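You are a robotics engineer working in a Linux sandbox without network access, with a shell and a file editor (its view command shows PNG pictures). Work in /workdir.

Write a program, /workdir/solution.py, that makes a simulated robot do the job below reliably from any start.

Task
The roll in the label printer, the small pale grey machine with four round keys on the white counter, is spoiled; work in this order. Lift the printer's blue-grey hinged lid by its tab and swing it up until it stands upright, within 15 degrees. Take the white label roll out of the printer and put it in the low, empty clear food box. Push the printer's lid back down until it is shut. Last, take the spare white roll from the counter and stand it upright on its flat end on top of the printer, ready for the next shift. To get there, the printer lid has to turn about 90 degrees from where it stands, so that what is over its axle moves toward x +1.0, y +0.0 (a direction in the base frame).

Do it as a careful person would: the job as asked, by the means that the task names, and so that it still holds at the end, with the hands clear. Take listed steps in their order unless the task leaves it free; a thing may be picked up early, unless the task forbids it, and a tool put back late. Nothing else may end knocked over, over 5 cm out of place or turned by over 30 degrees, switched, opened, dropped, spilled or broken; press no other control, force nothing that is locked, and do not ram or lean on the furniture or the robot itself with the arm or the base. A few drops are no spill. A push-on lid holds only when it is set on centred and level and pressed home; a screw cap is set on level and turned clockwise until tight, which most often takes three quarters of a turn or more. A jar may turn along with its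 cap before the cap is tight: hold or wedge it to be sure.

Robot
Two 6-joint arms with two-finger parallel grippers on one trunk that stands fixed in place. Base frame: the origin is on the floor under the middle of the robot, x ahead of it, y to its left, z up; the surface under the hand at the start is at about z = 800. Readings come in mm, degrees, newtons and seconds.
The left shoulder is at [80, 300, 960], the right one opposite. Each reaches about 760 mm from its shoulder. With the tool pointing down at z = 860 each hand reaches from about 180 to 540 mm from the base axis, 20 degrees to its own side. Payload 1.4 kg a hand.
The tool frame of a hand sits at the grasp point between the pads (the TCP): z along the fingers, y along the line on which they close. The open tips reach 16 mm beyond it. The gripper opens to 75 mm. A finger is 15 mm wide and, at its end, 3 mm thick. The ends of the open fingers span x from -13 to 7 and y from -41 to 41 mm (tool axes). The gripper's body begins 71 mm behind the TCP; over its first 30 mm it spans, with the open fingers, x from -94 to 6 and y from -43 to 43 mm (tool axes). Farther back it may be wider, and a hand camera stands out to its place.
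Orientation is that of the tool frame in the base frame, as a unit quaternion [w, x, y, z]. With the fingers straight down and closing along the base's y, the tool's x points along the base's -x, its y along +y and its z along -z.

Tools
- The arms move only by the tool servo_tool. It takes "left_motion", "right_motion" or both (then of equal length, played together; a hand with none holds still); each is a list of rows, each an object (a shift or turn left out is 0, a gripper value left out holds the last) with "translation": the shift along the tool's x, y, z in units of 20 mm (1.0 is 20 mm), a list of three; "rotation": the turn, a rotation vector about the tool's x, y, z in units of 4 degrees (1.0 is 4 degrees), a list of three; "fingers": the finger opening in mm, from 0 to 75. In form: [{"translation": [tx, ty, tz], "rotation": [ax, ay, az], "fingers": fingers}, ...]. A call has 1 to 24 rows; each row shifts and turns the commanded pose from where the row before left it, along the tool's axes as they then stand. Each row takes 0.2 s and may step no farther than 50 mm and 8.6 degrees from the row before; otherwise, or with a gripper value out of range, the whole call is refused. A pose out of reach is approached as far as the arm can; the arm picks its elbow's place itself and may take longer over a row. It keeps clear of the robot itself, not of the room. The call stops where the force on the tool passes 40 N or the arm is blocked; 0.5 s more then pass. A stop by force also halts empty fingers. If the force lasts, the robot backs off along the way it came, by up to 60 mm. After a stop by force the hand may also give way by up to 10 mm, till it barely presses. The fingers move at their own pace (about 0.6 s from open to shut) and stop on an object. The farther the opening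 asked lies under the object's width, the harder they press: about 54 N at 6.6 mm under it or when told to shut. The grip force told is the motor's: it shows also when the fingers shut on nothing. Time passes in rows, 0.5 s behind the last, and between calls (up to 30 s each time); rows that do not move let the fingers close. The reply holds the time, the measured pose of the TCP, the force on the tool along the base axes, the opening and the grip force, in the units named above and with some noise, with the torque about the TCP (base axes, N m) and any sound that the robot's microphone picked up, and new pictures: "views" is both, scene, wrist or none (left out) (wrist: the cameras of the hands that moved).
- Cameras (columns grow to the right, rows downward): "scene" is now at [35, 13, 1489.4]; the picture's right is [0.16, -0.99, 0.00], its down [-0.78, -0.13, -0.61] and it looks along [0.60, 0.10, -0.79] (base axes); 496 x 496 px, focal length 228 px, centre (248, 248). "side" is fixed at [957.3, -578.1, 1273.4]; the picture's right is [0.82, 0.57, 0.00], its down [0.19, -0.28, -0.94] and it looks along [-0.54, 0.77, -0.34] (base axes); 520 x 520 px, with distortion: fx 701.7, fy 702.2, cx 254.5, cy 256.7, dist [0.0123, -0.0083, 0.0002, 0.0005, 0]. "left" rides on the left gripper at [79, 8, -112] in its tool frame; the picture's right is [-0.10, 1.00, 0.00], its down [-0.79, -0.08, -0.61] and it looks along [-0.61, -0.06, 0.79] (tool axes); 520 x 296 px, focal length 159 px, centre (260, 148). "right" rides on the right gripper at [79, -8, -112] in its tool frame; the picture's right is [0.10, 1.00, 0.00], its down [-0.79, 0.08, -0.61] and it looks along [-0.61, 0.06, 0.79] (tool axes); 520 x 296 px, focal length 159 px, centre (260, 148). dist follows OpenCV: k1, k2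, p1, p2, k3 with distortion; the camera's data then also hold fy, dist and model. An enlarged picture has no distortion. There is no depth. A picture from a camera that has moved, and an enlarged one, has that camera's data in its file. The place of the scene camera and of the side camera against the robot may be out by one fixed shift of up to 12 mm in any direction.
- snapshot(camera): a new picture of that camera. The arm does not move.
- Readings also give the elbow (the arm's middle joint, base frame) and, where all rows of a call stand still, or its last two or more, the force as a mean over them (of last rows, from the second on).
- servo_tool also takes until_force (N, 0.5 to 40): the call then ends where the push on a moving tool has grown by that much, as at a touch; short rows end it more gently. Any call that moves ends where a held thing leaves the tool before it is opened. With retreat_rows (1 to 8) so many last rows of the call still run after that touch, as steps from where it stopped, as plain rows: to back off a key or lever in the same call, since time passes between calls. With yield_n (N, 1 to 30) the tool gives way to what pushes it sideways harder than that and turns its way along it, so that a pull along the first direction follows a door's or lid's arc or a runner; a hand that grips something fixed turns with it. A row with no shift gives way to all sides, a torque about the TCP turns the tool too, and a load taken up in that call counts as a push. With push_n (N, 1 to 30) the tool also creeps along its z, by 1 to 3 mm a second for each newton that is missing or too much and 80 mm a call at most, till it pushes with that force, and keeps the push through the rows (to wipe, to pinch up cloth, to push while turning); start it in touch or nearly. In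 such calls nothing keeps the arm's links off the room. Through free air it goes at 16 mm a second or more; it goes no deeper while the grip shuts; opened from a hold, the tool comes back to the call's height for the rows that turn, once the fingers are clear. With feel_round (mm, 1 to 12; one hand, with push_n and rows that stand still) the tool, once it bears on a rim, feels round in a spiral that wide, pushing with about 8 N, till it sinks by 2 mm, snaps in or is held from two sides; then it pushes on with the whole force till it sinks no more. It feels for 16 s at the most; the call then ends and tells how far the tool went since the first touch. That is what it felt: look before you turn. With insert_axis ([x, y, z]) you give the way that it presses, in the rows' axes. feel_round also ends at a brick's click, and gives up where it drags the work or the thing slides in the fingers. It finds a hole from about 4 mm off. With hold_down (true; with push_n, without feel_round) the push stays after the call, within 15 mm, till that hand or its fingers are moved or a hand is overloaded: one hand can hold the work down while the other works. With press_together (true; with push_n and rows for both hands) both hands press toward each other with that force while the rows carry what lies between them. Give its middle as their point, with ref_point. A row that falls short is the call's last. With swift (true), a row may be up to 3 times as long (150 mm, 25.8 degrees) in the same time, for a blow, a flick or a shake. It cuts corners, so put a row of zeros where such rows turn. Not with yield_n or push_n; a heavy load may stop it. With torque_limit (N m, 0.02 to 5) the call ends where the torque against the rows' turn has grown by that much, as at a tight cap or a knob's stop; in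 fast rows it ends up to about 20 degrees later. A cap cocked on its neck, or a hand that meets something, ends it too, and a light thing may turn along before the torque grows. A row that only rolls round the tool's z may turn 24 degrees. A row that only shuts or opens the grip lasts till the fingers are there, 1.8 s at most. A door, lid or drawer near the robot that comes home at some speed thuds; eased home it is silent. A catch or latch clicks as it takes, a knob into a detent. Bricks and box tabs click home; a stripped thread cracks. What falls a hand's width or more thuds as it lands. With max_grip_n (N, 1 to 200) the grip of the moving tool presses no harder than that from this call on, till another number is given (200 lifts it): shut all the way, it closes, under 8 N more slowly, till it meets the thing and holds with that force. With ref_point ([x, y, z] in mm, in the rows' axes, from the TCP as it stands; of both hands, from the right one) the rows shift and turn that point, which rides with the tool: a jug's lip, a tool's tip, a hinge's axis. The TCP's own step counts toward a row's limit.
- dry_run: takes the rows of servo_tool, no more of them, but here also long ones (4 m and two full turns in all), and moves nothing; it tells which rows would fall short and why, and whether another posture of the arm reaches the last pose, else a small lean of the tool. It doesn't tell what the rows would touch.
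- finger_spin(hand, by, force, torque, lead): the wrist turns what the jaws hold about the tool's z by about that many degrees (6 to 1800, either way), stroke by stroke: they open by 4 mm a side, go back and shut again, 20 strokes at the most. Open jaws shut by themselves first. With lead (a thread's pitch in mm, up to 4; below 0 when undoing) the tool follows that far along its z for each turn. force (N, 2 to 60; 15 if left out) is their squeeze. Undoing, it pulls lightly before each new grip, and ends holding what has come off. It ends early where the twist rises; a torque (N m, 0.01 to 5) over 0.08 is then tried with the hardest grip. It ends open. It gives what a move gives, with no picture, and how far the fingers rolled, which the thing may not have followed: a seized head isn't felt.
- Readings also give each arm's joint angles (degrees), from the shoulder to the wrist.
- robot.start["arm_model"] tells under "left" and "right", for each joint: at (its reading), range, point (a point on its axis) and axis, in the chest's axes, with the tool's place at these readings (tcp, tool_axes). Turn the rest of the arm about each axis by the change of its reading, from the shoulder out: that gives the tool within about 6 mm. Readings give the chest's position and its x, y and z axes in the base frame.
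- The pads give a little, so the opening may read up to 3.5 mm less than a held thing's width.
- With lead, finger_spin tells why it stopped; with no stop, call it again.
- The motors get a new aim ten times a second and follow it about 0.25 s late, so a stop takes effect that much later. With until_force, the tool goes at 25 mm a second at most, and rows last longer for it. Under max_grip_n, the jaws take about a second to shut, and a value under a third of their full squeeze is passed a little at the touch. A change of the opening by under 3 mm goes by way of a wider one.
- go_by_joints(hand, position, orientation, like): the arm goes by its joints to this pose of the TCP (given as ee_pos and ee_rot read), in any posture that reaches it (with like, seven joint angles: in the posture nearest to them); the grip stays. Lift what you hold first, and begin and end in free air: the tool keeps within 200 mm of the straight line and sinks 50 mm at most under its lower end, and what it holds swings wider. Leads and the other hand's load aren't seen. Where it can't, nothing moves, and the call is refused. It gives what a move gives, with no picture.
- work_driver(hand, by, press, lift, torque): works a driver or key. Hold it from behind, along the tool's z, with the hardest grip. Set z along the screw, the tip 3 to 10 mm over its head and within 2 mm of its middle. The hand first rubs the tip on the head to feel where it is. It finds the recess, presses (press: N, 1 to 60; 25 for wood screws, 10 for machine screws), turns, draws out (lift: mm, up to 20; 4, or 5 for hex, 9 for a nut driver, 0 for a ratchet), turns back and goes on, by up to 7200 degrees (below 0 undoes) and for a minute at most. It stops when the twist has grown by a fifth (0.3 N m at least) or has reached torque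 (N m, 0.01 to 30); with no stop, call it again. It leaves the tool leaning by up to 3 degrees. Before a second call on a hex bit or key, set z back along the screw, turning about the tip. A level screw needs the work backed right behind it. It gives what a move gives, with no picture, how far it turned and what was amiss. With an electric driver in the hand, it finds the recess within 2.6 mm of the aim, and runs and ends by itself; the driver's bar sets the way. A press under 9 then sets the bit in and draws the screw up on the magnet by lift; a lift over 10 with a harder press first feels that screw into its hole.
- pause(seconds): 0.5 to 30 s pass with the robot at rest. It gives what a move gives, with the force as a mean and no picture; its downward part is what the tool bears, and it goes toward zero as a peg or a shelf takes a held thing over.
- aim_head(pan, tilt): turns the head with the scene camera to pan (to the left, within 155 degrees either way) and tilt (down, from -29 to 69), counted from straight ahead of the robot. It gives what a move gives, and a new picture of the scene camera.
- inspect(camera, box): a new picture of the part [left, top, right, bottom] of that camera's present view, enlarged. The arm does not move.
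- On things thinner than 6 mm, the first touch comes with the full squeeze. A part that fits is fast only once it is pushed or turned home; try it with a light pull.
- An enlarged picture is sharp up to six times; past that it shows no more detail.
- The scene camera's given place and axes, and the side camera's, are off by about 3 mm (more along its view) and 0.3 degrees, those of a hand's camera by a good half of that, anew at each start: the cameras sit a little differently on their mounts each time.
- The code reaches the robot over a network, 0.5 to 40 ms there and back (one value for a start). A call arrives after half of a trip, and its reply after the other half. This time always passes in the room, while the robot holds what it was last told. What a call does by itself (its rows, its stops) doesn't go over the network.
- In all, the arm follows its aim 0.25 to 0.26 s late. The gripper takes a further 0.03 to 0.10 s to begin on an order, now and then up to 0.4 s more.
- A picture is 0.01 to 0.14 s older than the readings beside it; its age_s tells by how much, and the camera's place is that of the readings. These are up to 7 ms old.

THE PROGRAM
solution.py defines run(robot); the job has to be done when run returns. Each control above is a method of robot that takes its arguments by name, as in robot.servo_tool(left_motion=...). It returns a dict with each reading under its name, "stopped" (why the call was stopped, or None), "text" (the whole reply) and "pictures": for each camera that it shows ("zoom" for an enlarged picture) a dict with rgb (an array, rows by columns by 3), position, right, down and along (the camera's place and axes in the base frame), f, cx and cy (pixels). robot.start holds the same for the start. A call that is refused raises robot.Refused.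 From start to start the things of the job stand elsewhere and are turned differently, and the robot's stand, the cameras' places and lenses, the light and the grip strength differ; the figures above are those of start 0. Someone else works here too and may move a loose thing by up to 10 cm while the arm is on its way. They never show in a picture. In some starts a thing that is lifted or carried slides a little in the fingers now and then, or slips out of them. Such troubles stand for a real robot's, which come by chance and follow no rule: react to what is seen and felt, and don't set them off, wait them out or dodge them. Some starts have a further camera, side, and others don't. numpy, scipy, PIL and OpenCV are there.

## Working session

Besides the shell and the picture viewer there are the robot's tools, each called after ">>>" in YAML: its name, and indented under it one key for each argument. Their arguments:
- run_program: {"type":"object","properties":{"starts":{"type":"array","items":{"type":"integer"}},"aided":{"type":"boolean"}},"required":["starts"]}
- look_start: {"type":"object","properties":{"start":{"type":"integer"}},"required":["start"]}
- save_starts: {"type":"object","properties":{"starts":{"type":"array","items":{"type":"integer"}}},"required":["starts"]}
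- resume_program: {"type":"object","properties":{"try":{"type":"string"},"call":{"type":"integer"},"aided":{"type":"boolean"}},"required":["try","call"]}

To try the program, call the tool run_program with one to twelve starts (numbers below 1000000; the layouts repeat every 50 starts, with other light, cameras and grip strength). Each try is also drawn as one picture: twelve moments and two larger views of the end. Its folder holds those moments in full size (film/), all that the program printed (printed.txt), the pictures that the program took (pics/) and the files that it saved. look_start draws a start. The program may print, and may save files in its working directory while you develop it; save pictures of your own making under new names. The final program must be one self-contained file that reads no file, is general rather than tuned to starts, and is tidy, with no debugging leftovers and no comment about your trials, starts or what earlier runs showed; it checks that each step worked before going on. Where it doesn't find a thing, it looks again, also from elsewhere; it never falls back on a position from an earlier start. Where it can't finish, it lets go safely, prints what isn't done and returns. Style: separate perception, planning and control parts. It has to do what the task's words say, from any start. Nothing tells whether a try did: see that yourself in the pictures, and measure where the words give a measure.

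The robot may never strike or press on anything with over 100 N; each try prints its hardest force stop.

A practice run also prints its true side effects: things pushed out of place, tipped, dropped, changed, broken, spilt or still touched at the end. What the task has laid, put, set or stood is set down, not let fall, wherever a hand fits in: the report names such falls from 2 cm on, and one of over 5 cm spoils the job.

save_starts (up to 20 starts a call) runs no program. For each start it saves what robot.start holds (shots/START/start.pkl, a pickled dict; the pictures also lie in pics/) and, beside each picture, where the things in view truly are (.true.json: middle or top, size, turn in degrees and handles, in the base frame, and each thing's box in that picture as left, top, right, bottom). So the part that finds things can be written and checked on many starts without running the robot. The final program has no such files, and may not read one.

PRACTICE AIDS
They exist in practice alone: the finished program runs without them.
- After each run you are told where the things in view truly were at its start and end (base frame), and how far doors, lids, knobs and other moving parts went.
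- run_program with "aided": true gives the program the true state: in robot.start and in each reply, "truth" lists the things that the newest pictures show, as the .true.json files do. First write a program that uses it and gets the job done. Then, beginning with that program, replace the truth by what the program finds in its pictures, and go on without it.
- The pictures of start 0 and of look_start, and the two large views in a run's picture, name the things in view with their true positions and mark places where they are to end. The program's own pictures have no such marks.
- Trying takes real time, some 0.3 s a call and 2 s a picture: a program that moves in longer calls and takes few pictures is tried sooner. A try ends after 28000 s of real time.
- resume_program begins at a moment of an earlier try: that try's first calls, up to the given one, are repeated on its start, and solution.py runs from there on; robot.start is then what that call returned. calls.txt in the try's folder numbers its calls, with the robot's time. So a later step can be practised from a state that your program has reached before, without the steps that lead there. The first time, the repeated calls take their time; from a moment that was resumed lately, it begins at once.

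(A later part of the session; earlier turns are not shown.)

```bash
cd /workdir; mkdir -p tools view; cat > tools/summ.py <<'E'
import json,pickle,glob,os,sys
for s in range(50):
    d=f'shots/{s}'
    if not os.path.exists(d): continue
    st=pickle.load(open(d+'/start.pkl','rb'))
    T={}
    for f in glob.glob(d+'/pics/*.true.json'):
        for t in json.load(open(f))['things']: T.setdefault(t['name']+('' if t['name'] not in T or T[t['name']]['centre']==t['centre'] else '2'),t)
    print('---',s,list(st['pictures']),st['left_ee_pos'],st['right_ee_pos'],st['head pan, tilt'],st['pictures']['scene']['position'],st['pictures']['scene']['f'], st['chest position'])
    for n in ['label printer','printer lid','label roll','label roll2','sample box','rubber stamp','empty roll core']:
        if n in T:
            t=T[n]; print('   ',n,{k:v for k,v in t.items() if k in('centre','size','yaw','handles','axis','pivot','now','shut_open','foot_top_z')})
    print('    others:',[n for n in T if n not in ['label printer','printer lid','label roll','sample box','rubber stamp','empty roll core'] and 'key' not in n and 'drawer' not in n])
E
python3 tools/summ.py
```

```text
--- 0 ['scene', 'right', 'left', 'side'] [397.4, 300.3, 886.1] [395.8, -300.3, 885.2] [9.1, 52.4] [  35.    13.  1489.4] 227.8 [0.1, -0.2, 960.1]
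    label printer {'centre': [527.0, 70.0, 842.0], 'size': [170.0, 245.0, 85.0], 'yaw': -90.0, 'foot_top_z': [800.0, 885.0]}
    printer lid {'centre': [592.0, 70.0, 889.0], 'handles': [[547.0, 70.0, 901.0]], 'axis': [0.0, 1.0, 0.0], 'pivot': [651.0, 70.0, 888.0], 'now': -0.0, 'shut_open': [0.0, 105.0]}
    label roll {'centre': [570.0, -72.0, 829.0], 'size': [54.0, 54.0, 58.0], 'yaw': 114.0, 'foot_top_z': [800.0, 858.0]}
    sample box {'centre': [601.0, 271.0, 830.0], 'size': [162.0, 90.0, 61.0], 'yaw': 99.0, 'foot_top_z': [800.0, 861.0]}
    rubber stamp {'centre': [650.0, -140.0, 839.0], 'size': [62.0, 32.0, 78.0], 'yaw': -90.0, 'foot_top_z': [800.0, 878.0], 'handles': [[650.0, -140.0, 861.0]]}
    empty roll core {'centre': [725.0, -95.0, 808.0], 'size': [16.0, 16.0, 58.0], 'yaw': -150.0, 'foot_top_z': [800.0, 816.0]}
    others: ['ink pad', 'shop scale tare button', 'old price card', 'microfibre cloth']
--- 1 ['scene', 'right', 'left', 'side'] [398.2, 300.0, 884.9] [397.8, -302.6, 884.0] [1.8, 53.4] [  34.9    2.5 1488. ] 198.9 [-0.0, -0.1, 960.0]
    label printer {'centre': [574.0, -2.0, 842.0], 'size': [170.0, 245.0, 85.0], 'yaw': -166.0, 'foot_top_z': [800.0, 885.0]}
    printer lid {'centre': [590.0, -64.0, 889.0], 'handles': [[579.0, -21.0, 901.0]], 'axis': [0.97, 0.25, 0.0], 'pivot': [604.0, -122.0, 888.0], 'now': -0.0, 'shut_open': [0.0, 105.0]}
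    label roll {'centre': [502.0, -339.0, 829.0], 'size': [54.0, 54.0, 58.0], 'yaw': 18.0, 'foot_top_z': [800.0, 858.0]}
    sample box {'centre': [489.0, 300.0, 830.0], 'size': [162.0, 90.0, 61.0], 'yaw': -176.0, 'foot_top_z': [800.0, 861.0]}
    rubber stamp {'centre': [700.0, -190.0, 839.0], 'size': [62.0, 32.0, 78.0], 'yaw': -90.0, 'foot_top_z': [800.0, 878.0], 'handles': [[700.0, -190.0, 861.0]]}
    others: ['label printer cord', 'label printer plug', 'ink pad', 'shop scale tare button', 'old price card']
--- 2 ['scene', 'right', 'left', 'side'] [398.2, 300.8, 886.1] [394.5, -303.4, 884.8] [-1.3, 45.2] [  43.5   -2.  1500.2] 185.3 [0.0, -0.0, 960.2]
    label printer {'centre': [490.0, -38.0, 842.0], 'size': [170.0, 245.0, 85.0], 'yaw': -67.0, 'foot_top_z': [800.0, 885.0]}
    printer lid {'centre': [549.0, -13.0, 889.0], 'handles': [[507.0, -30.0, 901.0]], 'axis': [-0.39, 0.92, 0.0], 'pivot': [603.0, 11.0, 888.0], 'now': -0.0, 'shut_open': [0.0, 105.0]}
    label roll {'centre': [378.0, -240.0, 829.0], 'size': [54.0, 54.0, 58.0], 'yaw': -57.0, 'foot_top_z': [800.0, 858.0]}
    sample box {'centre': [417.0, 168.0, 830.0], 'size': [162.0, 90.0, 61.0], 'yaw': -3.0, 'foot_top_z': [800.0, 861.0]}
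    rubber stamp {'centre': [600.0, -240.0, 839.0], 'size': [62.0, 32.0, 78.0], 'yaw': -90.0, 'foot_top_z': [800.0, 878.0], 'handles': [[600.0, -240.0, 861.0]]}
    empty roll core {'centre': [675.0, -195.0, 808.0], 'size': [16.0, 16.0, 58.0], 'yaw': -150.0, 'foot_top_z': [800.0, 816.0]}
    others: ['ink pad', 'shop scale tare button', 'old price card', 'price checker']
--- 3 ['scene', 'right', 'left', 'side'] [397.0, 298.4, 884.9] [396.9, -303.0, 884.6] [2.3, 56.1] [  31.5    3.1 1484.3] 205.5 [0.0, -0.0, 959.9]
    label printer {'centre': [482.0, -6.0, 842.0], 'size': [170.0, 245.0, 85.0], 'yaw': -89.0, 'foot_top_z': [800.0, 885.0]}
    printer lid {'centre': [546.0, -5.0, 889.0], 'handles': [[501.0, -6.0, 901.0]], 'axis': [-0.02, 1.0, 0.0], 'pivot': [605.0, -3.0, 888.0], 'now': -0.0, 'shut_open': [0.0, 105.0]}
    label roll {'centre': [519.0, -187.0, 829.0], 'size': [54.0, 54.0, 58.0], 'yaw': -152.0, 'foot_top_z': [800.0, 858.0]}
    sample box {'centre': [561.0, 231.0, 830.0], 'size': [162.0, 90.0, 61.0], 'yaw': 74.0, 'foot_top_z': [800.0, 861.0]}
    rubber stamp {'centre': [600.0, -190.0, 839.0], 'size': [62.0, 32.0, 78.0], 'yaw': -90.0, 'foot_top_z': [800.0, 878.0], 'handles': [[600.0, -190.0, 861.0]]}
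    empty roll core {'centre': [674.0, -145.0, 808.0], 'size': [16.0, 16.0, 58.0], 'yaw': -135.0, 'foot_top_z': [800.0, 816.0]}
    others: ['ink pad', 'shop scale tare button', 'old price card', 'label printer cord']
--- 4 ['scene', 'right', 'left', 'side'] [396.7, 299.7, 885.6] [396.7, -302.4, 884.3] [12.0, 57.5] [  28.3   15.7 1482.4] 239.9 [0.1, 0.0, 959.9]
    label printer {'centre': [477.0, 20.0, 842.0], 'size': [170.0, 245.0, 85.0], 'yaw': -90.0, 'foot_top_z': [800.0, 885.0]}
    printer lid {'centre': [542.0, 20.0, 889.0], 'handles': [[497.0, 20.0, 901.0]], 'axis': [0.0, 1.0, 0.0], 'pivot': [601.0, 20.0, 888.0], 'now': -0.0, 'shut_open': [0.0, 105.0]}
    label roll {'centre': [534.0, -211.0, 829.0], 'size': [54.0, 54.0, 58.0], 'yaw': -60.0, 'foot_top_z': [800.0, 858.0]}
    sample box {'centre': [459.0, 386.0, 830.0], 'size': [162.0, 90.0, 61.0], 'yaw': 40.0, 'foot_top_z': [800.0, 861.0]}
    rubber stamp {'centre': [600.0, -190.0, 839.0], 'size': [62.0, 32.0, 78.0], 'yaw': -90.0, 'foot_top_z': [800.0, 878.0], 'handles': [[600.0, -190.0, 861.0]]}
    empty roll core {'centre': [675.0, -145.0, 808.0], 'size': [16.0, 16.0, 58.0], 'yaw': -150.0, 'foot_top_z': [800.0, 816.0]}
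    others: ['ink pad', 'shop scale tare button', 'old price card', 'label printer cord']
--- 5 ['scene', 'right', 'left', 'side'] [396.4, 297.6, 887.1] [396.1, -303.1, 884.5] [4.3, 43.3] [  45.2    6.9 1503.3] 201.0 [-0.1, -0.2, 960.0]
    label printer {'centre': [503.0, -7.0, 842.0], 'size': [170.0, 245.0, 85.0], 'yaw': -72.0, 'foot_top_z': [800.0, 885.0]}
    printer lid {'centre': [564.0, 13.0, 889.0], 'handles': [[522.0, -1.0, 901.0]], 'axis': [-0.31, 0.95, 0.0], 'pivot': [620.0, 32.0, 888.0], 'now': -0.0, 'shut_open': [0.0, 105.0]}
    label roll {'centre': [470.0, -345.0, 829.0], 'size': [54.0, 54.0, 58.0], 'yaw': -87.0, 'foot_top_z': [800.0, 858.0]}
    sample box {'centre': [477.0, 318.0, 830.0], 'size': [162.0, 90.0, 61.0], 'yaw': -56.0, 'foot_top_z': [800.0, 861.0]}
    rubber stamp {'centre': [650.0, -240.0, 839.0], 'size': [62.0, 32.0, 78.0], 'yaw': -90.0, 'foot_top_z': [800.0, 878.0], 'handles': [[650.0, -240.0, 861.0]]}
    empty roll core {'centre': [725.0, -195.0, 808.0], 'size': [16.0, 16.0, 58.0], 'yaw': -150.0, 'foot_top_z': [800.0, 816.0]}
    others: ['ink pad', 'shop scale tare button', 'price checker', 'old price card']
--- 6 ['scene', 'right', 'left', 'side'] [396.2, 301.4, 884.5] [398.3, -299.4, 884.3] [7.6, 48.1] [  39.9   11.4 1495.8] 256.2 [-0.0, 0.0, 959.9]
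    label printer {'centre': [581.0, -4.0, 842.0], 'size': [170.0, 245.0, 85.0], 'yaw': -120.0, 'foot_top_z': [800.0, 885.0]}
    printer lid {'centre': [637.0, -36.0, 889.0], 'handles': [[598.0, -13.0, 901.0]], 'axis': [0.5, 0.87, 0.0], 'pivot': [688.0, -65.0, 888.0], 'now': -0.0, 'shut_open': [0.0, 105.0]}
    label roll {'centre': [449.0, -230.0, 829.0], 'size': [54.0, 54.0, 58.0], 'yaw': 153.0, 'foot_top_z': [800.0, 858.0]}
    sample box {'centre': [461.0, 287.0, 830.0], 'size': [162.0, 90.0, 61.0], 'yaw': -97.0, 'foot_top_z': [800.0, 861.0]}
    rubber stamp {'centre': [700.0, -190.0, 839.0], 'size': [62.0, 32.0, 78.0], 'yaw': -90.0, 'foot_top_z': [800.0, 878.0], 'handles': [[700.0, -190.0, 861.0]]}
    empty roll core {'centre': [774.0, -145.0, 808.0], 'size': [16.0, 16.0, 58.0], 'yaw': 28.0, 'foot_top_z': [800.0, 816.0]}
    others: ['ink pad', 'shop scale tare button', 'label printer cord', 'old price card']
--- 7 ['scene', 'right', 'left', 'side'] [397.4, 302.4, 885.2] [397.3, -303.5, 883.7] [3.4, 54.9] [  33.1    4.6 1485.9] 257.7 [-0.1, 0.1, 960.2]
    label printer {'centre': [452.0, -31.0, 842.0], 'size': [170.0, 245.0, 85.0], 'yaw': -17.0, 'foot_top_z': [800.0, 885.0]}
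    printer lid {'centre': [471.0, 31.0, 889.0], 'handles': [[458.0, -12.0, 901.0]], 'axis': [-0.96, 0.29, 0.0], 'pivot': [488.0, 87.0, 888.0], 'now': -0.0, 'shut_open': [0.0, 105.0]}
    label roll {'centre': [511.0, -230.0, 829.0], 'size': [54.0, 54.0, 58.0], 'yaw': -109.0, 'foot_top_z': [800.0, 858.0]}
    sample box {'centre': [455.0, 243.0, 830.0], 'size': [162.0, 90.0, 61.0], 'yaw': -41.0, 'foot_top_z': [800.0, 861.0]}
    rubber stamp {'centre': [600.0, -240.0, 839.0], 'size': [62.0, 32.0, 78.0], 'yaw': -90.0, 'foot_top_z': [800.0, 878.0], 'handles': [[600.0, -240.0, 861.0]]}
    empty roll core {'centre': [675.0, -195.0, 808.0], 'size': [16.0, 16.0, 58.0], 'yaw': -150.0, 'foot_top_z': [800.0, 816.0]}
    others: ['ink pad', 'shop scale tare button', 'old price card', 'price checker']
--- 8 ['scene', 'right', 'left', 'side'] [398.4, 298.3, 885.9] [398.1, -297.3, 884.3] [9.0, 52.7] [  34.6   12.8 1489. ] 222.1 [0.0, 0.2, 959.9]
    label printer {'centre': [461.0, 10.0, 842.0], 'size': [170.0, 245.0, 85.0], 'yaw': -83.0, 'foot_top_z': [800.0, 885.0]}
    printer lid {'centre': [525.0, 19.0, 889.0], 'handles': [[480.0, 13.0, 901.0]], 'axis': [-0.13, 0.99, 0.0], 'pivot': [583.0, 26.0, 888.0], 'now': -0.0, 'shut_open': [0.0, 105.0]}
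    label roll {'centre': [456.0, -252.0, 829.0], 'size': [54.0, 54.0, 58.0], 'yaw': 49.0, 'foot_top_z': [800.0, 858.0]}
    sample box {'centre': [475.0, 398.0, 830.0], 'size': [162.0, 90.0, 61.0], 'yaw': 26.0, 'foot_top_z': [800.0, 861.0]}
    rubber stamp {'centre': [600.0, -190.0, 839.0], 'size': [62.0, 32.0, 78.0], 'yaw': -90.0, 'foot_top_z': [800.0, 878.0], 'handles': [[600.0, -190.0, 861.0]]}
    empty roll core {'centre': [675.0, -145.0, 808.0], 'size': [16.0, 16.0, 58.0], 'yaw': -150.0, 'foot_top_z': [800.0, 816.0]}
    others: ['ink pad', 'shop scale tare button', 'old price card', 'label printer cord']
--- 9 ['scene', 'right', 'left', 'side'] [399.2, 297.6, 885.2] [397.1, -298.0, 884.3] [7.1, 57.2] [  29.7    9.5 1482.9] 220.3 [-0.0, 0.1, 960.0]
    label printer {'centre': [427.0, 58.0, 842.0], 'size': [170.0, 245.0, 85.0], 'yaw': -87.0, 'foot_top_z': [800.0, 885.0]}
    printer lid {'centre': [491.0, 62.0, 889.0], 'handles': [[446.0, 59.0, 901.0]], 'axis': [-0.06, 1.0, 0.0], 'pivot': [550.0, 65.0, 888.0], 'now': -0.0, 'shut_open': [0.0, 105.0]}
    label roll {'centre': [472.0, -134.0, 829.0], 'size': [54.0, 54.0, 58.0], 'yaw': -149.0, 'foot_top_z': [800.0, 858.0]}
    sample box {'centre': [473.0, 274.0, 830.0], 'size': [162.0, 90.0, 61.0], 'yaw': -49.0, 'foot_top_z': [800.0, 861.0]}
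    rubber stamp {'centre': [550.0, -140.0, 839.0], 'size': [62.0, 32.0, 78.0], 'yaw': -90.0, 'foot_top_z': [800.0, 878.0], 'handles': [[550.0, -140.0, 861.0]]}
    empty roll core {'centre': [625.0, -95.0, 808.0], 'size': [16.0, 16.0, 58.0], 'yaw': -150.0, 'foot_top_z': [800.0, 816.0]}
    others: ['ink pad', 'shop scale tare button', 'old price card', 'sweets scoop']
--- 10 ['scene', 'right', 'left', 'side'] [398.8, 303.3, 885.2] [397.9, -302.4, 884.0] [-3.5, 51.2] [  37.2   -5.1 1491.1] 202.6 [-0.0, 0.0, 959.9]
    label printer {'centre': [535.0, -125.0, 842.0], 'size': [170.0, 245.0, 85.0], 'yaw': -81.0, 'foot_top_z': [800.0, 885.0]}
    printer lid {'centre': [598.0, -115.0, 889.0], 'handles': [[554.0, -122.0, 901.0]], 'axis': [-0.16, 0.99, 0.0], 'pivot': [657.0, -105.0, 888.0], 'now': -0.0, 'shut_open': [0.0, 105.0]}
    label roll {'centre': [602.0, -279.0, 829.0], 'size': [54.0, 54.0, 58.0], 'yaw': -3.0, 'foot_top_z': [800.0, 858.0]}
    sample box {'centre': [490.0, 251.0, 830.0], 'size': [162.0, 90.0, 61.0], 'yaw': -21.0, 'foot_top_z': [800.0, 861.0]}
    rubber stamp {'centre': [700.0, -290.0, 839.0], 'size': [62.0, 32.0, 78.0], 'yaw': -90.0, 'foot_top_z': [800.0, 878.0], 'handles': [[700.0, -290.0, 861.0]]}
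    empty roll core {'centre': [774.0, -245.0, 808.0], 'size': [16.0, 16.0, 58.0], 'yaw': 87.0, 'foot_top_z': [800.0, 816.0]}
    others: ['ink pad', 'price checker', 'label printer cord', 'shop scale tare button']
--- 11 ['scene', 'right', 'left', 'side'] [396.4, 299.2, 885.4] [393.7, -300.3, 884.4] [14.6, 49.5] [  36.5   21.4 1493.7] 192.8 [-0.1, 0.0, 960.2]
    label printer {'centre': [527.0, 20.0, 842.0], 'size': [170.0, 245.0, 85.0], 'yaw': -90.0, 'foot_top_z': [800.0, 885.0]}
    printer lid {'centre': [592.0, 20.0, 889.0], 'handles': [[547.0, 20.0, 901.0]], 'axis': [0.0, 1.0, 0.0], 'pivot': [651.0, 20.0, 888.0], 'now': -0.0, 'shut_open': [0.0, 105.0]}
    label roll {'centre': [508.0, -148.0, 829.0], 'size': [54.0, 54.0, 58.0], 'yaw': 91.0, 'foot_top_z': [800.0, 858.0]}
    sample box {'centre': [511.0, 334.0, 830.0], 'size': [162.0, 90.0, 61.0], 'yaw': -122.0, 'foot_top_z': [800.0, 861.0]}
    rubber stamp {'centre': [650.0, -190.0, 839.0], 'size': [62.0, 32.0, 78.0], 'yaw': -90.0, 'foot_top_z': [800.0, 878.0], 'handles': [[650.0, -190.0, 861.0]]}
    empty roll core {'centre': [725.0, -145.0, 808.0], 'size': [16.0, 16.0, 58.0], 'yaw': -150.0, 'foot_top_z': [800.0, 816.0]}
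    others: ['ink pad', 'shop scale tare button', 'old price card']
--- 12 ['scene', 'right', 'left', 'side'] [399.5, 299.3, 885.7] [397.5, -302.3, 884.6] [1.5, 58.2] [  28.9    2.  1481.4] 221.1 [0.0, -0.1, 960.1]
    label printer {'centre': [410.0, -30.0, 842.0], 'size': [170.0, 245.0, 85.0], 'yaw': -99.0, 'foot_top_z': [800.0, 885.0]}
    printer lid {'centre': [473.0, -40.0, 889.0], 'handles': [[429.0, -33.0, 901.0]], 'axis': [0.15, 0.99, 0.0], 'pivot': [532.0, -49.0, 888.0], 'now': -0.0, 'shut_open': [0.0, 105.0]}
    label roll {'centre': [417.0, -243.0, 829.0], 'size': [54.0, 54.0, 58.0], 'yaw': 10.0, 'foot_top_z': [800.0, 858.0]}
    sample box {'centre': [515.0, 240.0, 830.0], 'size': [162.0, 90.0, 61.0], 'yaw': -77.0, 'foot_top_z': [800.0, 861.0]}
    rubber stamp {'centre': [550.0, -190.0, 839.0], 'size': [62.0, 32.0, 78.0], 'yaw': -90.0, 'foot_top_z': [800.0, 878.0], 'handles': [[550.0, -190.0, 861.0]]}
    empty roll core {'centre': [624.0, -145.0, 808.0], 'size': [16.0, 16.0, 58.0], 'yaw': 32.0, 'foot_top_z': [800.0, 816.0]}
    others: ['ink pad', 'shop scale tare button', 'old price card', 'label printer cord']
--- 13 ['scene', 'right', 'left', 'side'] [397.4, 303.2, 885.1] [397.2, -302.9, 883.9] [3.7, 51.5] [  36.9    5.4 1490.7] 232.8 [0.0, 0.1, 960.0]
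    label printer {'centre': [630.0, 32.0, 842.0], 'size': [170.0, 245.0, 85.0], 'yaw': -112.0, 'foot_top_z': [800.0, 885.0]}
    printer lid {'centre': [690.0, 7.0, 889.0], 'handles': [[648.0, 24.0, 901.0]], 'axis': [0.38, 0.93, 0.0], 'pivot': [745.0, -15.0, 888.0], 'now': -0.0, 'shut_open': [0.0, 105.0]}
    label roll {'centre': [546.0, -273.0, 829.0], 'size': [54.0, 54.0, 58.0], 'yaw': -44.0, 'foot_top_z': [800.0, 858.0]}
    sample box {'centre': [552.0, 287.0, 830.0], 'size': [162.0, 90.0, 61.0], 'yaw': 169.0, 'foot_top_z': [800.0, 861.0]}
    rubber stamp {'centre': [750.0, -140.0, 839.0], 'size': [62.0, 32.0, 78.0], 'yaw': -90.0, 'foot_top_z': [800.0, 878.0], 'handles': [[750.0, -140.0, 861.0]]}
    others: ['ink pad', 'microfibre cloth']
--- 14 ['scene', 'right', 'left', 'side'] [393.8, 301.1, 891.4] [398.1, -297.1, 884.4] [-1.2, 42.3] [  46.3   -2.  1504.8] 237.7 [-0.1, -0.0, 960.2]
    label printer {'centre': [532.0, 2.0, 842.0], 'size': [170.0, 245.0, 85.0], 'yaw': -89.0, 'foot_top_z': [800.0, 885.0]}
< truncated lines 113-127 >
...eft', 'side'] [397.4, 299.1, 886.0] [399.1, -302.8, 884.7] [4.5, 58.9] [  27.9    5.8 1480.6] 252.2 [-0.1, 0.1, 960.1]
    label printer {'centre': [425.0, -33.0, 842.0], 'size': [170.0, 245.0, 85.0], 'yaw': -104.0, 'foot_top_z': [800.0, 885.0]}
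    printer lid {'centre': [488.0, -49.0, 889.0], 'handles': [[444.0, -38.0, 901.0]], 'axis': [0.25, 0.97, 0.0], 'pivot': [545.0, -64.0, 888.0], 'now': -0.0, 'shut_open': [0.0, 105.0]}
    label roll {'centre': [440.0, -270.0, 829.0], 'size': [54.0, 54.0, 58.0], 'yaw': 18.0, 'foot_top_z': [800.0, 858.0]}
    sample box {'centre': [501.0, 275.0, 830.0], 'size': [162.0, 90.0, 61.0], 'yaw': 141.0, 'foot_top_z': [800.0, 861.0]}
    rubber stamp {'centre': [600.0, -140.0, 839.0], 'size': [62.0, 32.0, 78.0], 'yaw': -90.0, 'foot_top_z': [800.0, 878.0], 'handles': [[600.0, -140.0, 861.0]]}
    empty roll core {'centre': [675.0, -95.0, 808.0], 'size': [16.0, 16.0, 58.0], 'yaw': -150.0, 'foot_top_z': [800.0, 816.0]}
    others: ['label printer plug', 'label printer cord', 'ink pad', 'old price card']
--- 17 ['scene', 'right', 'left', 'side'] [396.2, 302.3, 886.4] [397.8, -299.3, 884.6] [-3.2, 45.6] [  43.1   -5.  1499.6] 244.8 [-0.2, 0.1, 960.1]
    label printer {'centre': [581.0, -50.0, 842.0], 'size': [170.0, 245.0, 85.0], 'yaw': -94.0, 'foot_top_z': [800.0, 885.0]}
    printer lid {'centre': [645.0, -54.0, 889.0], 'handles': [[600.0, -51.0, 901.0]], 'axis': [0.06, 1.0, 0.0], 'pivot': [704.0, -58.0, 888.0], 'now': -0.0, 'shut_open': [0.0, 105.0]}
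    label roll {'centre': [461.0, -340.0, 829.0], 'size': [54.0, 54.0, 58.0], 'yaw': 128.0, 'foot_top_z': [800.0, 858.0]}
    sample box {'centre': [560.0, 289.0, 830.0], 'size': [162.0, 90.0, 61.0], 'yaw': 164.0, 'foot_top_z': [800.0, 861.0]}
    rubber stamp {'centre': [700.0, -290.0, 839.0], 'size': [62.0, 32.0, 78.0], 'yaw': -90.0, 'foot_top_z': [800.0, 878.0], 'handles': [[700.0, -290.0, 861.0]]}
    empty roll core {'centre': [775.0, -245.0, 808.0], 'size': [16.0, 16.0, 58.0], 'yaw': -150.0, 'foot_top_z': [800.0, 816.0]}
    others: ['ink pad', 'price checker', 'label printer cord', 'shop scale tare button']
--- 18 ['scene', 'right', 'left', 'side'] [396.3, 302.9, 884.9] [397.4, -300.4, 884.6] [14.2, 62.0] [  21.8   17.2 1476.6] 188.2 [-0.0, 0.1, 960.0]
    label printer {'centre': [490.0, 23.0, 842.0], 'size': [170.0, 245.0, 85.0], 'yaw': -96.0, 'foot_top_z': [800.0, 885.0]}
    printer lid {'centre': [554.0, 17.0, 889.0], 'handles': [[509.0, 21.0, 901.0]], 'axis': [0.1, 0.99, 0.0], 'pivot': [612.0, 11.0, 888.0], 'now': -0.0, 'shut_open': [0.0, 105.0]}
    label roll {'centre': [563.0, -131.0, 829.0], 'size': [54.0, 54.0, 58.0], 'yaw': 45.0, 'foot_top_z': [800.0, 858.0]}
    sample box {'centre': [550.0, 309.0, 830.0], 'size': [162.0, 90.0, 61.0], 'yaw': -122.0, 'foot_top_z': [800.0, 861.0]}
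    rubber stamp {'centre': [650.0, -140.0, 839.0], 'size': [62.0, 32.0, 78.0], 'yaw': -90.0, 'foot_top_z': [800.0, 878.0], 'handles': [[650.0, -140.0, 861.0]]}
    empty roll core {'centre': [725.0, -95.0, 808.0], 'size': [16.0, 16.0, 58.0], 'yaw': 16.0, 'foot_top_z': [800.0, 816.0]}
    others: ['ink pad', 'shop scale tare button', 'old price card', 'microfibre cloth']
--- 19 ['scene', 'right', 'left', 'side'] [396.9, 302.9, 885.5] [396.7, -303.1, 884.7] [5.8, 48.3] [  40.1    8.7 1495.4] 235.1 [0.1, 0.0, 959.9]
    label printer {'centre': [521.0, -26.0, 843.0], 'size': [170.0, 245.0, 85.0], 'yaw': -141.0, 'foot_top_z': [800.0, 885.0]}
    printer lid {'centre': [562.0, -77.0, 889.0], 'handles': [[533.0, -42.0, 901.0]], 'axis': [0.78, 0.63, 0.0], 'pivot': [599.0, -123.0, 888.0], 'now': -0.0, 'shut_open': [0.0, 105.0]}
    label roll {'centre': [499.0, -253.0, 829.0], 'size': [54.0, 54.0, 58.0], 'yaw': 80.0, 'foot_top_z': [800.0, 858.0]}
    sample box {'centre': [496.0, 258.0, 830.0], 'size': [162.0, 90.0, 61.0], 'yaw': -91.0, 'foot_top_z': [800.0, 861.0]}
    rubber stamp {'centre': [700.0, -290.0, 839.0], 'size': [62.0, 32.0, 78.0], 'yaw': -90.0, 'foot_top_z': [800.0, 878.0], 'handles': [[700.0, -290.0, 861.0]]}
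    empty roll core {'centre': [775.0, -245.0, 808.0], 'size': [16.0, 16.0, 58.0], 'yaw': -150.0, 'foot_top_z': [800.0, 816.0]}
    others: ['label printer plug', 'label printer cord', 'ink pad', 'price checker']
--- 20 ['scene', 'right', 'left', 'side'] [396.9, 299.9, 884.7] [398.3, -300.6, 883.9] [4.6, 50.3] [  38.1    6.8 1492.4] 232.3 [0.1, 0.1, 960.0]
    label printer {'centre': [430.0, -22.0, 842.0], 'size': [170.0, 245.0, 85.0], 'yaw': -101.0, 'foot_top_z': [800.0, 885.0]}
    printer lid {'centre': [493.0, -34.0, 889.0], 'handles': [[449.0, -25.0, 901.0]], 'axis': [0.2, 0.98, 0.0], 'pivot': [551.0, -46.0, 888.0], 'now': -0.0, 'shut_open': [0.0, 105.0]}
    label roll {'centre': [419.0, -300.0, 829.0], 'size': [54.0, 54.0, 58.0], 'yaw': 162.0, 'foot_top_z': [800.0, 858.0]}
    sample box {'centre': [461.0, 364.0, 830.0], 'size': [162.0, 90.0, 61.0], 'yaw': -59.0, 'foot_top_z': [800.0, 861.0]}
    rubber stamp {'centre': [600.0, -190.0, 839.0], 'size': [62.0, 32.0, 78.0], 'yaw': -90.0, 'foot_top_z': [800.0, 878.0], 'handles': [[600.0, -190.0, 861.0]]}
    empty roll core {'centre': [674.0, -145.0, 808.0], 'size': [16.0, 16.0, 58.0], 'yaw': 41.0, 'foot_top_z': [800.0, 816.0]}
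    others: ['ink pad', 'shop scale tare button', 'old price card', 'label printer cord']
--- 21 ['scene', 'right', 'left', 'side'] [394.0, 301.6, 892.2] [396.8, -301.6, 884.4] [10.5, 43.3] [  43.8   16.7 1503.3] 192.3 [0.0, 0.0, 960.0]
    label printer {'centre': [493.0, 24.0, 842.0], 'size': [170.0, 245.0, 85.0], 'yaw': -85.0, 'foot_top_z': [800.0, 885.0]}
    printer lid {'centre': [557.0, 30.0, 889.0], 'handles': [[512.0, 26.0, 901.0]], 'axis': [-0.09, 1.0, 0.0], 'pivot': [616.0, 35.0, 888.0], 'now': -0.0, 'shut_open': [0.0, 105.0]}
    label roll {'centre': [466.0, -128.0, 829.0], 'size': [54.0, 54.0, 58.0], 'yaw': -4.0, 'foot_top_z': [800.0, 858.0]}
    sample box {'centre': [407.0, 271.0, 830.0], 'size': [162.0, 90.0, 61.0], 'yaw': 158.0, 'foot_top_z': [800.0, 861.0]}
    rubber stamp {'centre': [600.0, -190.0, 839.0], 'size': [62.0, 32.0, 78.0], 'yaw': -90.0, 'foot_top_z': [800.0, 878.0], 'handles': [[600.0, -190.0, 861.0]]}
    empty roll core {'centre': [675.0, -145.0, 808.0], 'size': [16.0, 16.0, 58.0], 'yaw': -150.0, 'foot_top_z': [800.0, 816.0]}
    others: ['ink pad', 'shop scale tare button', 'old price card', 'label printer cord']
--- 22 ['scene', 'right', 'left', 'side'] [397.0, 298.6, 884.9] [397.6, -297.5, 884.4] [9.0, 56.6] [  30.1   12.1 1483.6] 254.6 [-0.2, -0.0, 959.9]
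    label printer {'centre': [535.0, 112.0, 842.0], 'size': [170.0, 245.0, 85.0], 'yaw': -62.0, 'foot_top_z': [800.0, 885.0]}
    printer lid {'centre': [592.0, 143.0, 889.0], 'handles': [[552.0, 121.0, 901.0]], 'axis': [-0.47, 0.88, 0.0], 'pivot': [644.0, 170.0, 888.0], 'now': -0.0, 'shut_open': [0.0, 105.0]}
    label roll {'centre': [417.0, -189.0, 829.0], 'size': [54.0, 54.0, 58.0], 'yaw': -80.0, 'foot_top_z': [800.0, 858.0]}
    sample box {'centre': [537.0, 383.0, 830.0], 'size': [162.0, 90.0, 61.0], 'yaw': -6.0, 'foot_top_z': [800.0, 861.0]}
    rubber stamp {'centre': [650.0, -190.0, 839.0], 'size': [62.0, 32.0, 78.0], 'yaw': -90.0, 'foot_top_z': [800.0, 878.0], 'handles': [[650.0, -190.0, 861.0]]}
    empty roll core {'centre': [725.0, -145.0, 808.0], 'size': [16.0, 16.0, 58.0], 'yaw': -150.0, 'foot_top_z': [800.0, 816.0]}
    others: ['ink pad', 'shop scale tare button', 'old price card']
--- 23 ['scene', 'right', 'left', 'side'] [396.8, 299.8, 888.8] [397.6, -297.4, 884.4] [11.5, 55.2] [  31.2   15.7 1485.6] 186.1 [0.1, 0.0, 960.1]
    label printer {'centre': [513.0, -7.0, 842.0], 'size': [170.0, 245.0, 85.0], 'yaw': -119.0, 'foot_top_z': [800.0, 885.0]}
    printer lid {'centre': [569.0, -38.0, 889.0], 'handles': [[530.0, -16.0, 901.0]], 'axis': [0.49, 0.87, 0.0], 'pivot': [621.0, -67.0, 888.0], 'now': -0.0, 'shut_open': [0.0, 105.0]}
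    label roll {'centre': [487.0, -187.0, 829.0], 'size': [54.0, 54.0, 58.0], 'yaw': 85.0, 'foot_top_z': [800.0, 858.0]}
    sample box {'centre': [535.0, 307.0, 830.0], 'size': [162.0, 90.0, 61.0], 'yaw': -158.0, 'foot_top_z': [800.0, 861.0]}
    rubber stamp {'centre': [650.0, -190.0, 839.0], 'size': [62.0, 32.0, 78.0], 'yaw': -90.0, 'foot_top_z': [800.0, 878.0], 'handles': [[650.0, -190.0, 861.0]]}
    empty roll core {'centre': [725.0, -145.0, 808.0], 'size': [16.0, 16.0, 58.0], 'yaw': -150.0, 'foot_top_z': [800.0, 816.0]}
    others: ['ink pad', 'shop scale tare button', 'label printer cord', 'old price card']
--- 24 ['scene', 'right', 'left', 'side'] [396.0, 301.2, 886.8] [397.4, -301.2, 884.0] [7.4, 60.6] [  25.3    9.3 1478.4] 209.9 [0.0, -0.0, 960.2]
    label printer {'centre': [461.0, 48.0, 842.0], 'size': [170.0, 245.0, 85.0], 'yaw': -34.0, 'foot_top_z': [800.0, 885.0]}
    printer lid {'centre': [497.0, 101.0, 889.0], 'handles': [[472.0, 64.0, 901.0]], 'axis': [-0.83, 0.56, 0.0], 'pivot': [531.0, 150.0, 888.0], 'now': -0.0, 'shut_open': [0.0, 105.0]}
    label roll {'centre': [468.0, -286.0, 829.0], 'size': [54.0, 54.0, 58.0], 'yaw': -168.0, 'foot_top_z': [800.0, 858.0]}
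    sample box {'centre': [456.0, 305.0, 830.0], 'size': [162.0, 90.0, 61.0], 'yaw': 172.0, 'foot_top_z': [800.0, 861.0]}
    rubber stamp {'centre': [600.0, -190.0, 839.0], 'size': [62.0, 32.0, 78.0], 'yaw': -90.0, 'foot_top_z': [800.0, 878.0], 'handles': [[600.0, -190.0, 861.0]]}
    empty roll core {'centre': [675.0, -145.0, 808.0], 'size': [16.0, 16.0, 58.0], 'yaw': -150.0, 'foot_top_z': [800.0, 816.0]}
    others: ['ink pad', 'shop scale tare button', 'old price card']
--- 25 ['scene', 'right', 'left', 'side'] [399.8, 300.7, 885.4] [397.0, -300.0, 884.5] [9.6, 49.1] [  38.5   14.2 1494.2] 254.2 [0.1, 0.0, 960.1]
    label printer {'centre': [518.0, 20.0, 842.0], 'size': [170.0, 245.0, 85.0], 'yaw': -93.0, 'foot_top_z': [800.0, 885.0]}
    printer lid {'centre': [582.0, 17.0, 889.0], 'handles': [[537.0, 19.0, 901.0]], 'axis': [0.05, 1.0, 0.0], 'pivot': [641.0, 14.0, 888.0], 'now': -0.0, 'shut_open': [0.0, 105.0]}
    label roll {'centre': [511.0, -247.0, 829.0], 'size': [54.0, 54.0, 58.0], 'yaw': -48.0, 'foot_top_z': [800.0, 858.0]}
    sample box {'centre': [472.0, 355.0, 830.0], 'size': [162.0, 90.0, 61.0], 'yaw': 81.0, 'foot_top_z': [800.0, 861.0]}
    rubber stamp {'centre': [650.0, -140.0, 839.0], 'size': [62.0, 32.0, 78.0], 'yaw': -90.0, 'foot_top_z': [800.0, 878.0], 'handles': [[650.0, -140.0, 861.0]]}
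    empty roll core {'centre': [725.0, -95.0, 808.0], 'size': [16.0, 16.0, 58.0], 'yaw': 179.0, 'foot_top_z': [800.0, 816.0]}
    others: ['ink pad', 'shop scale tare button', 'old price card', 'microfibre cloth']
--- 26 ['scene', 'right', 'left', 'side'] [397.7, 302.7, 885.0] [397.3, -301.5, 883.8] [11.4, 56.4] [  29.7   15.2 1483.9] 248.7 [0.0, -0.1, 960.0]
    label printer {'centre': [510.0, 51.0, 842.0], 'size': [170.0, 245.0, 85.0], 'yaw': -108.0, 'foot_top_z': [800.0, 885.0]}
    printer lid {'centre': [571.0, 31.0, 889.0], 'handles': [[529.0, 45.0, 901.0]], 'axis': [0.32, 0.95, 0.0], 'pivot': [627.0, 12.0, 888.0], 'now': -0.0, 'shut_open': [0.0, 105.0]}
    label roll {'centre': [477.0, -181.0, 829.0], 'size': [54.0, 54.0, 58.0], 'yaw': 153.0, 'foot_top_z': [800.0, 858.0]}
    sample box {'centre': [584.0, 318.0, 830.0], 'size': [162.0, 90.0, 61.0], 'yaw': 121.0, 'foot_top_z': [800.0, 861.0]}
    rubber stamp {'centre': [650.0, -140.0, 839.0], 'size': [62.0, 32.0, 78.0], 'yaw': -90.0, 'foot_top_z': [800.0, 878.0], 'handles': [[650.0, -140.0, 861.0]]}
    empty roll core {'centre': [710.0, -132.0, 808.0], 'size': [16.0, 16.0, 58.0], 'yaw': 93.0, 'foot_top_z': [799.0, 818.0]}
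    others: ['ink pad', 'shop scale tare button', 'old price card', 'microfibre cloth']
--- 27 ['scene', 'right', 'left', 'side'] [398.0, 298.0, 885.8] [394.2, -301.1, 884.7] [3.3, 55.3] [  32.5    4.4 1485.4] 186.6 [-0.1, -0.0, 959.8]
    label printer {'centre': [545.0, 67.0, 842.0], 'size': [170.0, 245.0, 85.0], 'yaw': -67.0, 'foot_top_z': [800.0, 885.0]}
    printer lid {'centre': [604.0, 93.0, 889.0], 'handles': [[562.0, 75.0, 901.0]], 'axis': [-0.4, 0.92, 0.0], 'pivot': [658.0, 116.0, 888.0], 'now': -0.0, 'shut_open': [0.0, 105.0]}
    label roll {'centre': [576.0, -205.0, 829.0], 'size': [54.0, 54.0, 58.0], 'yaw': 174.0, 'foot_top_z': [800.0, 858.0]}
    sample box {'centre': [487.0, 309.0, 830.0], 'size': [162.0, 90.0, 61.0], 'yaw': 129.0, 'foot_top_z': [800.0, 861.0]}
    rubber stamp {'centre': [700.0, -190.0, 839.0], 'size': [62.0, 32.0, 78.0], 'yaw': -90.0, 'foot_top_z': [800.0, 878.0], 'handles': [[700.0, -190.0, 861.0]]}
    empty roll core {'centre': [775.0, -145.0, 808.0], 'size': [16.0, 16.0, 58.0], 'yaw': -150.0, 'foot_top_z': [800.0, 816.0]}
    others: ['ink pad', 'shop scale tare button', 'old price card']
--- 28 ['scene', 'right', 'left', 'side'] [398.4, 299.1, 885.6] [397.5, -301.2, 884.6] [1.4, 55.4] [  32.4    1.9 1485.2] 217.7 [-0.0, -0.2, 960.0]
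    label printer {'centre': [532.0, 127.0, 842.0], 'size': [170.0, 245.0, 85.0], 'yaw': -67.0, 'foot_top_z': [800.0, 885.0]}
    printer lid {'centre': [591.0, 153.0, 889.0], 'handles': [[549.0, 135.0, 901.0]], 'axis': [-0.4, 0.92, 0.0], 'pivot': [645.0, 176.0, 888.0], 'now': -0.0, 'shut_open': [0.0, 105.0]}
    label roll {'centre': [421.0, -319.0, 829.0], 'size': [54.0, 54.0, 58.0], 'yaw': 15.0, 'foot_top_z': [800.0, 858.0]}
    sample box {'centre': [531.0, 363.0, 830.0], 'size': [162.0, 90.0, 61.0], 'yaw': -172.0, 'foot_top_z': [800.0, 861.0]}
    rubber stamp {'centre': [650.0, -190.0, 839.0], 'size': [62.0, 32.0, 78.0], 'yaw': -90.0, 'foot_top_z': [800.0, 878.0], 'handles': [[650.0, -190.0, 861.0]]}
    empty roll core {'centre': [725.0, -145.0, 808.0], 'size': [16.0, 16.0, 58.0], 'yaw': -150.0, 'foot_top_z': [800.0, 816.0]}
    others: ['ink pad', 'shop scale tare button', 'old price card']
--- 29 ['scene', 'right', 'left', 'side'] [396.9, 300.7, 886.2] [397.9, -302.2, 884.7] [14.3, 53.1] [  32.7   20.  1488.5] 226.9 [0.0, 0.1, 960.0]
    label printer {'centre': [477.0, 123.0, 842.0], 'size': [170.0, 245.0, 85.0], 'yaw': -140.0, 'foot_top_z': [800.0, 885.0]}
    printer lid {'centre': [518.0, 73.0, 889.0], 'handles': [[490.0, 108.0, 901.0]], 'axis': [0.77, 0.64, 0.0], 'pivot': [556.0, 28.0, 888.0], 'now': -0.0, 'shut_open': [0.0, 105.0]}
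    label roll {'centre': [368.0, -143.0, 829.0], 'size': [54.0, 54.0, 58.0], 'yaw': 4.0, 'foot_top_z': [800.0, 858.0]}
    sample box {'centre': [415.0, 377.0, 830.0], 'size': [162.0, 90.0, 61.0], 'yaw': -142.0, 'foot_top_z': [800.0, 861.0]}
    rubber stamp {'centre': [600.0, -190.0, 839.0], 'size': [62.0, 32.0, 78.0], 'yaw': -90.0, 'foot_top_z': [800.0, 878.0], 'handles': [[600.0, -190.0, 861.0]]}
    empty roll core {'centre': [675.0, -145.0, 808.0], 'size': [16.0, 16.0, 58.0], 'yaw': -150.0, 'foot_top_z': [800.0, 816.0]}
    others: ['ink pad', 'shop scale tare button', 'old price card', 'label printer cord']
```

```bash
cd /workdir; cat > tools/mont.py <<'E'
import sys,cv2,numpy as np
def mont(files,out,cols=4,scale=1.0):
    ims=[cv2.imread(f) if isinstance(f,str) else f for f in files]
    ims=[cv2.resize(i,None,fx=scale,fy=scale,interpolation=cv2.INTER_CUBIC if scale>1 else cv2.INTER_AREA) for i in ims]
    h=max(i.shape[0] for i in ims); w=max(i.shape[1] for i in ims)
    rows=(len(ims)+cols-1)//cols
    M=np.zeros((rows*h,cols*w,3),np.uint8)
    for k,i in enumerate(ims):
        r,c=divmod(k,cols); M[r*h:r*h+i.shape[0],c*w:c*w+i.shape[1]]=i
    cv2.imwrite(out,M)
if __name__=='__main__':
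    mont(sys.argv[4:],sys.argv[1],int(sys.argv[2]),float(sys.argv[3]))
E
python3 tools/mont.py view/a.png 3 1 shots/{0,1,2,7,13,29}/pics/000_scene.png;python3 tools/mont.py view/b.png 3 1 shots/{0,1,2,7,13,29}/pics/000_side.png
```

```text
(no output)
```

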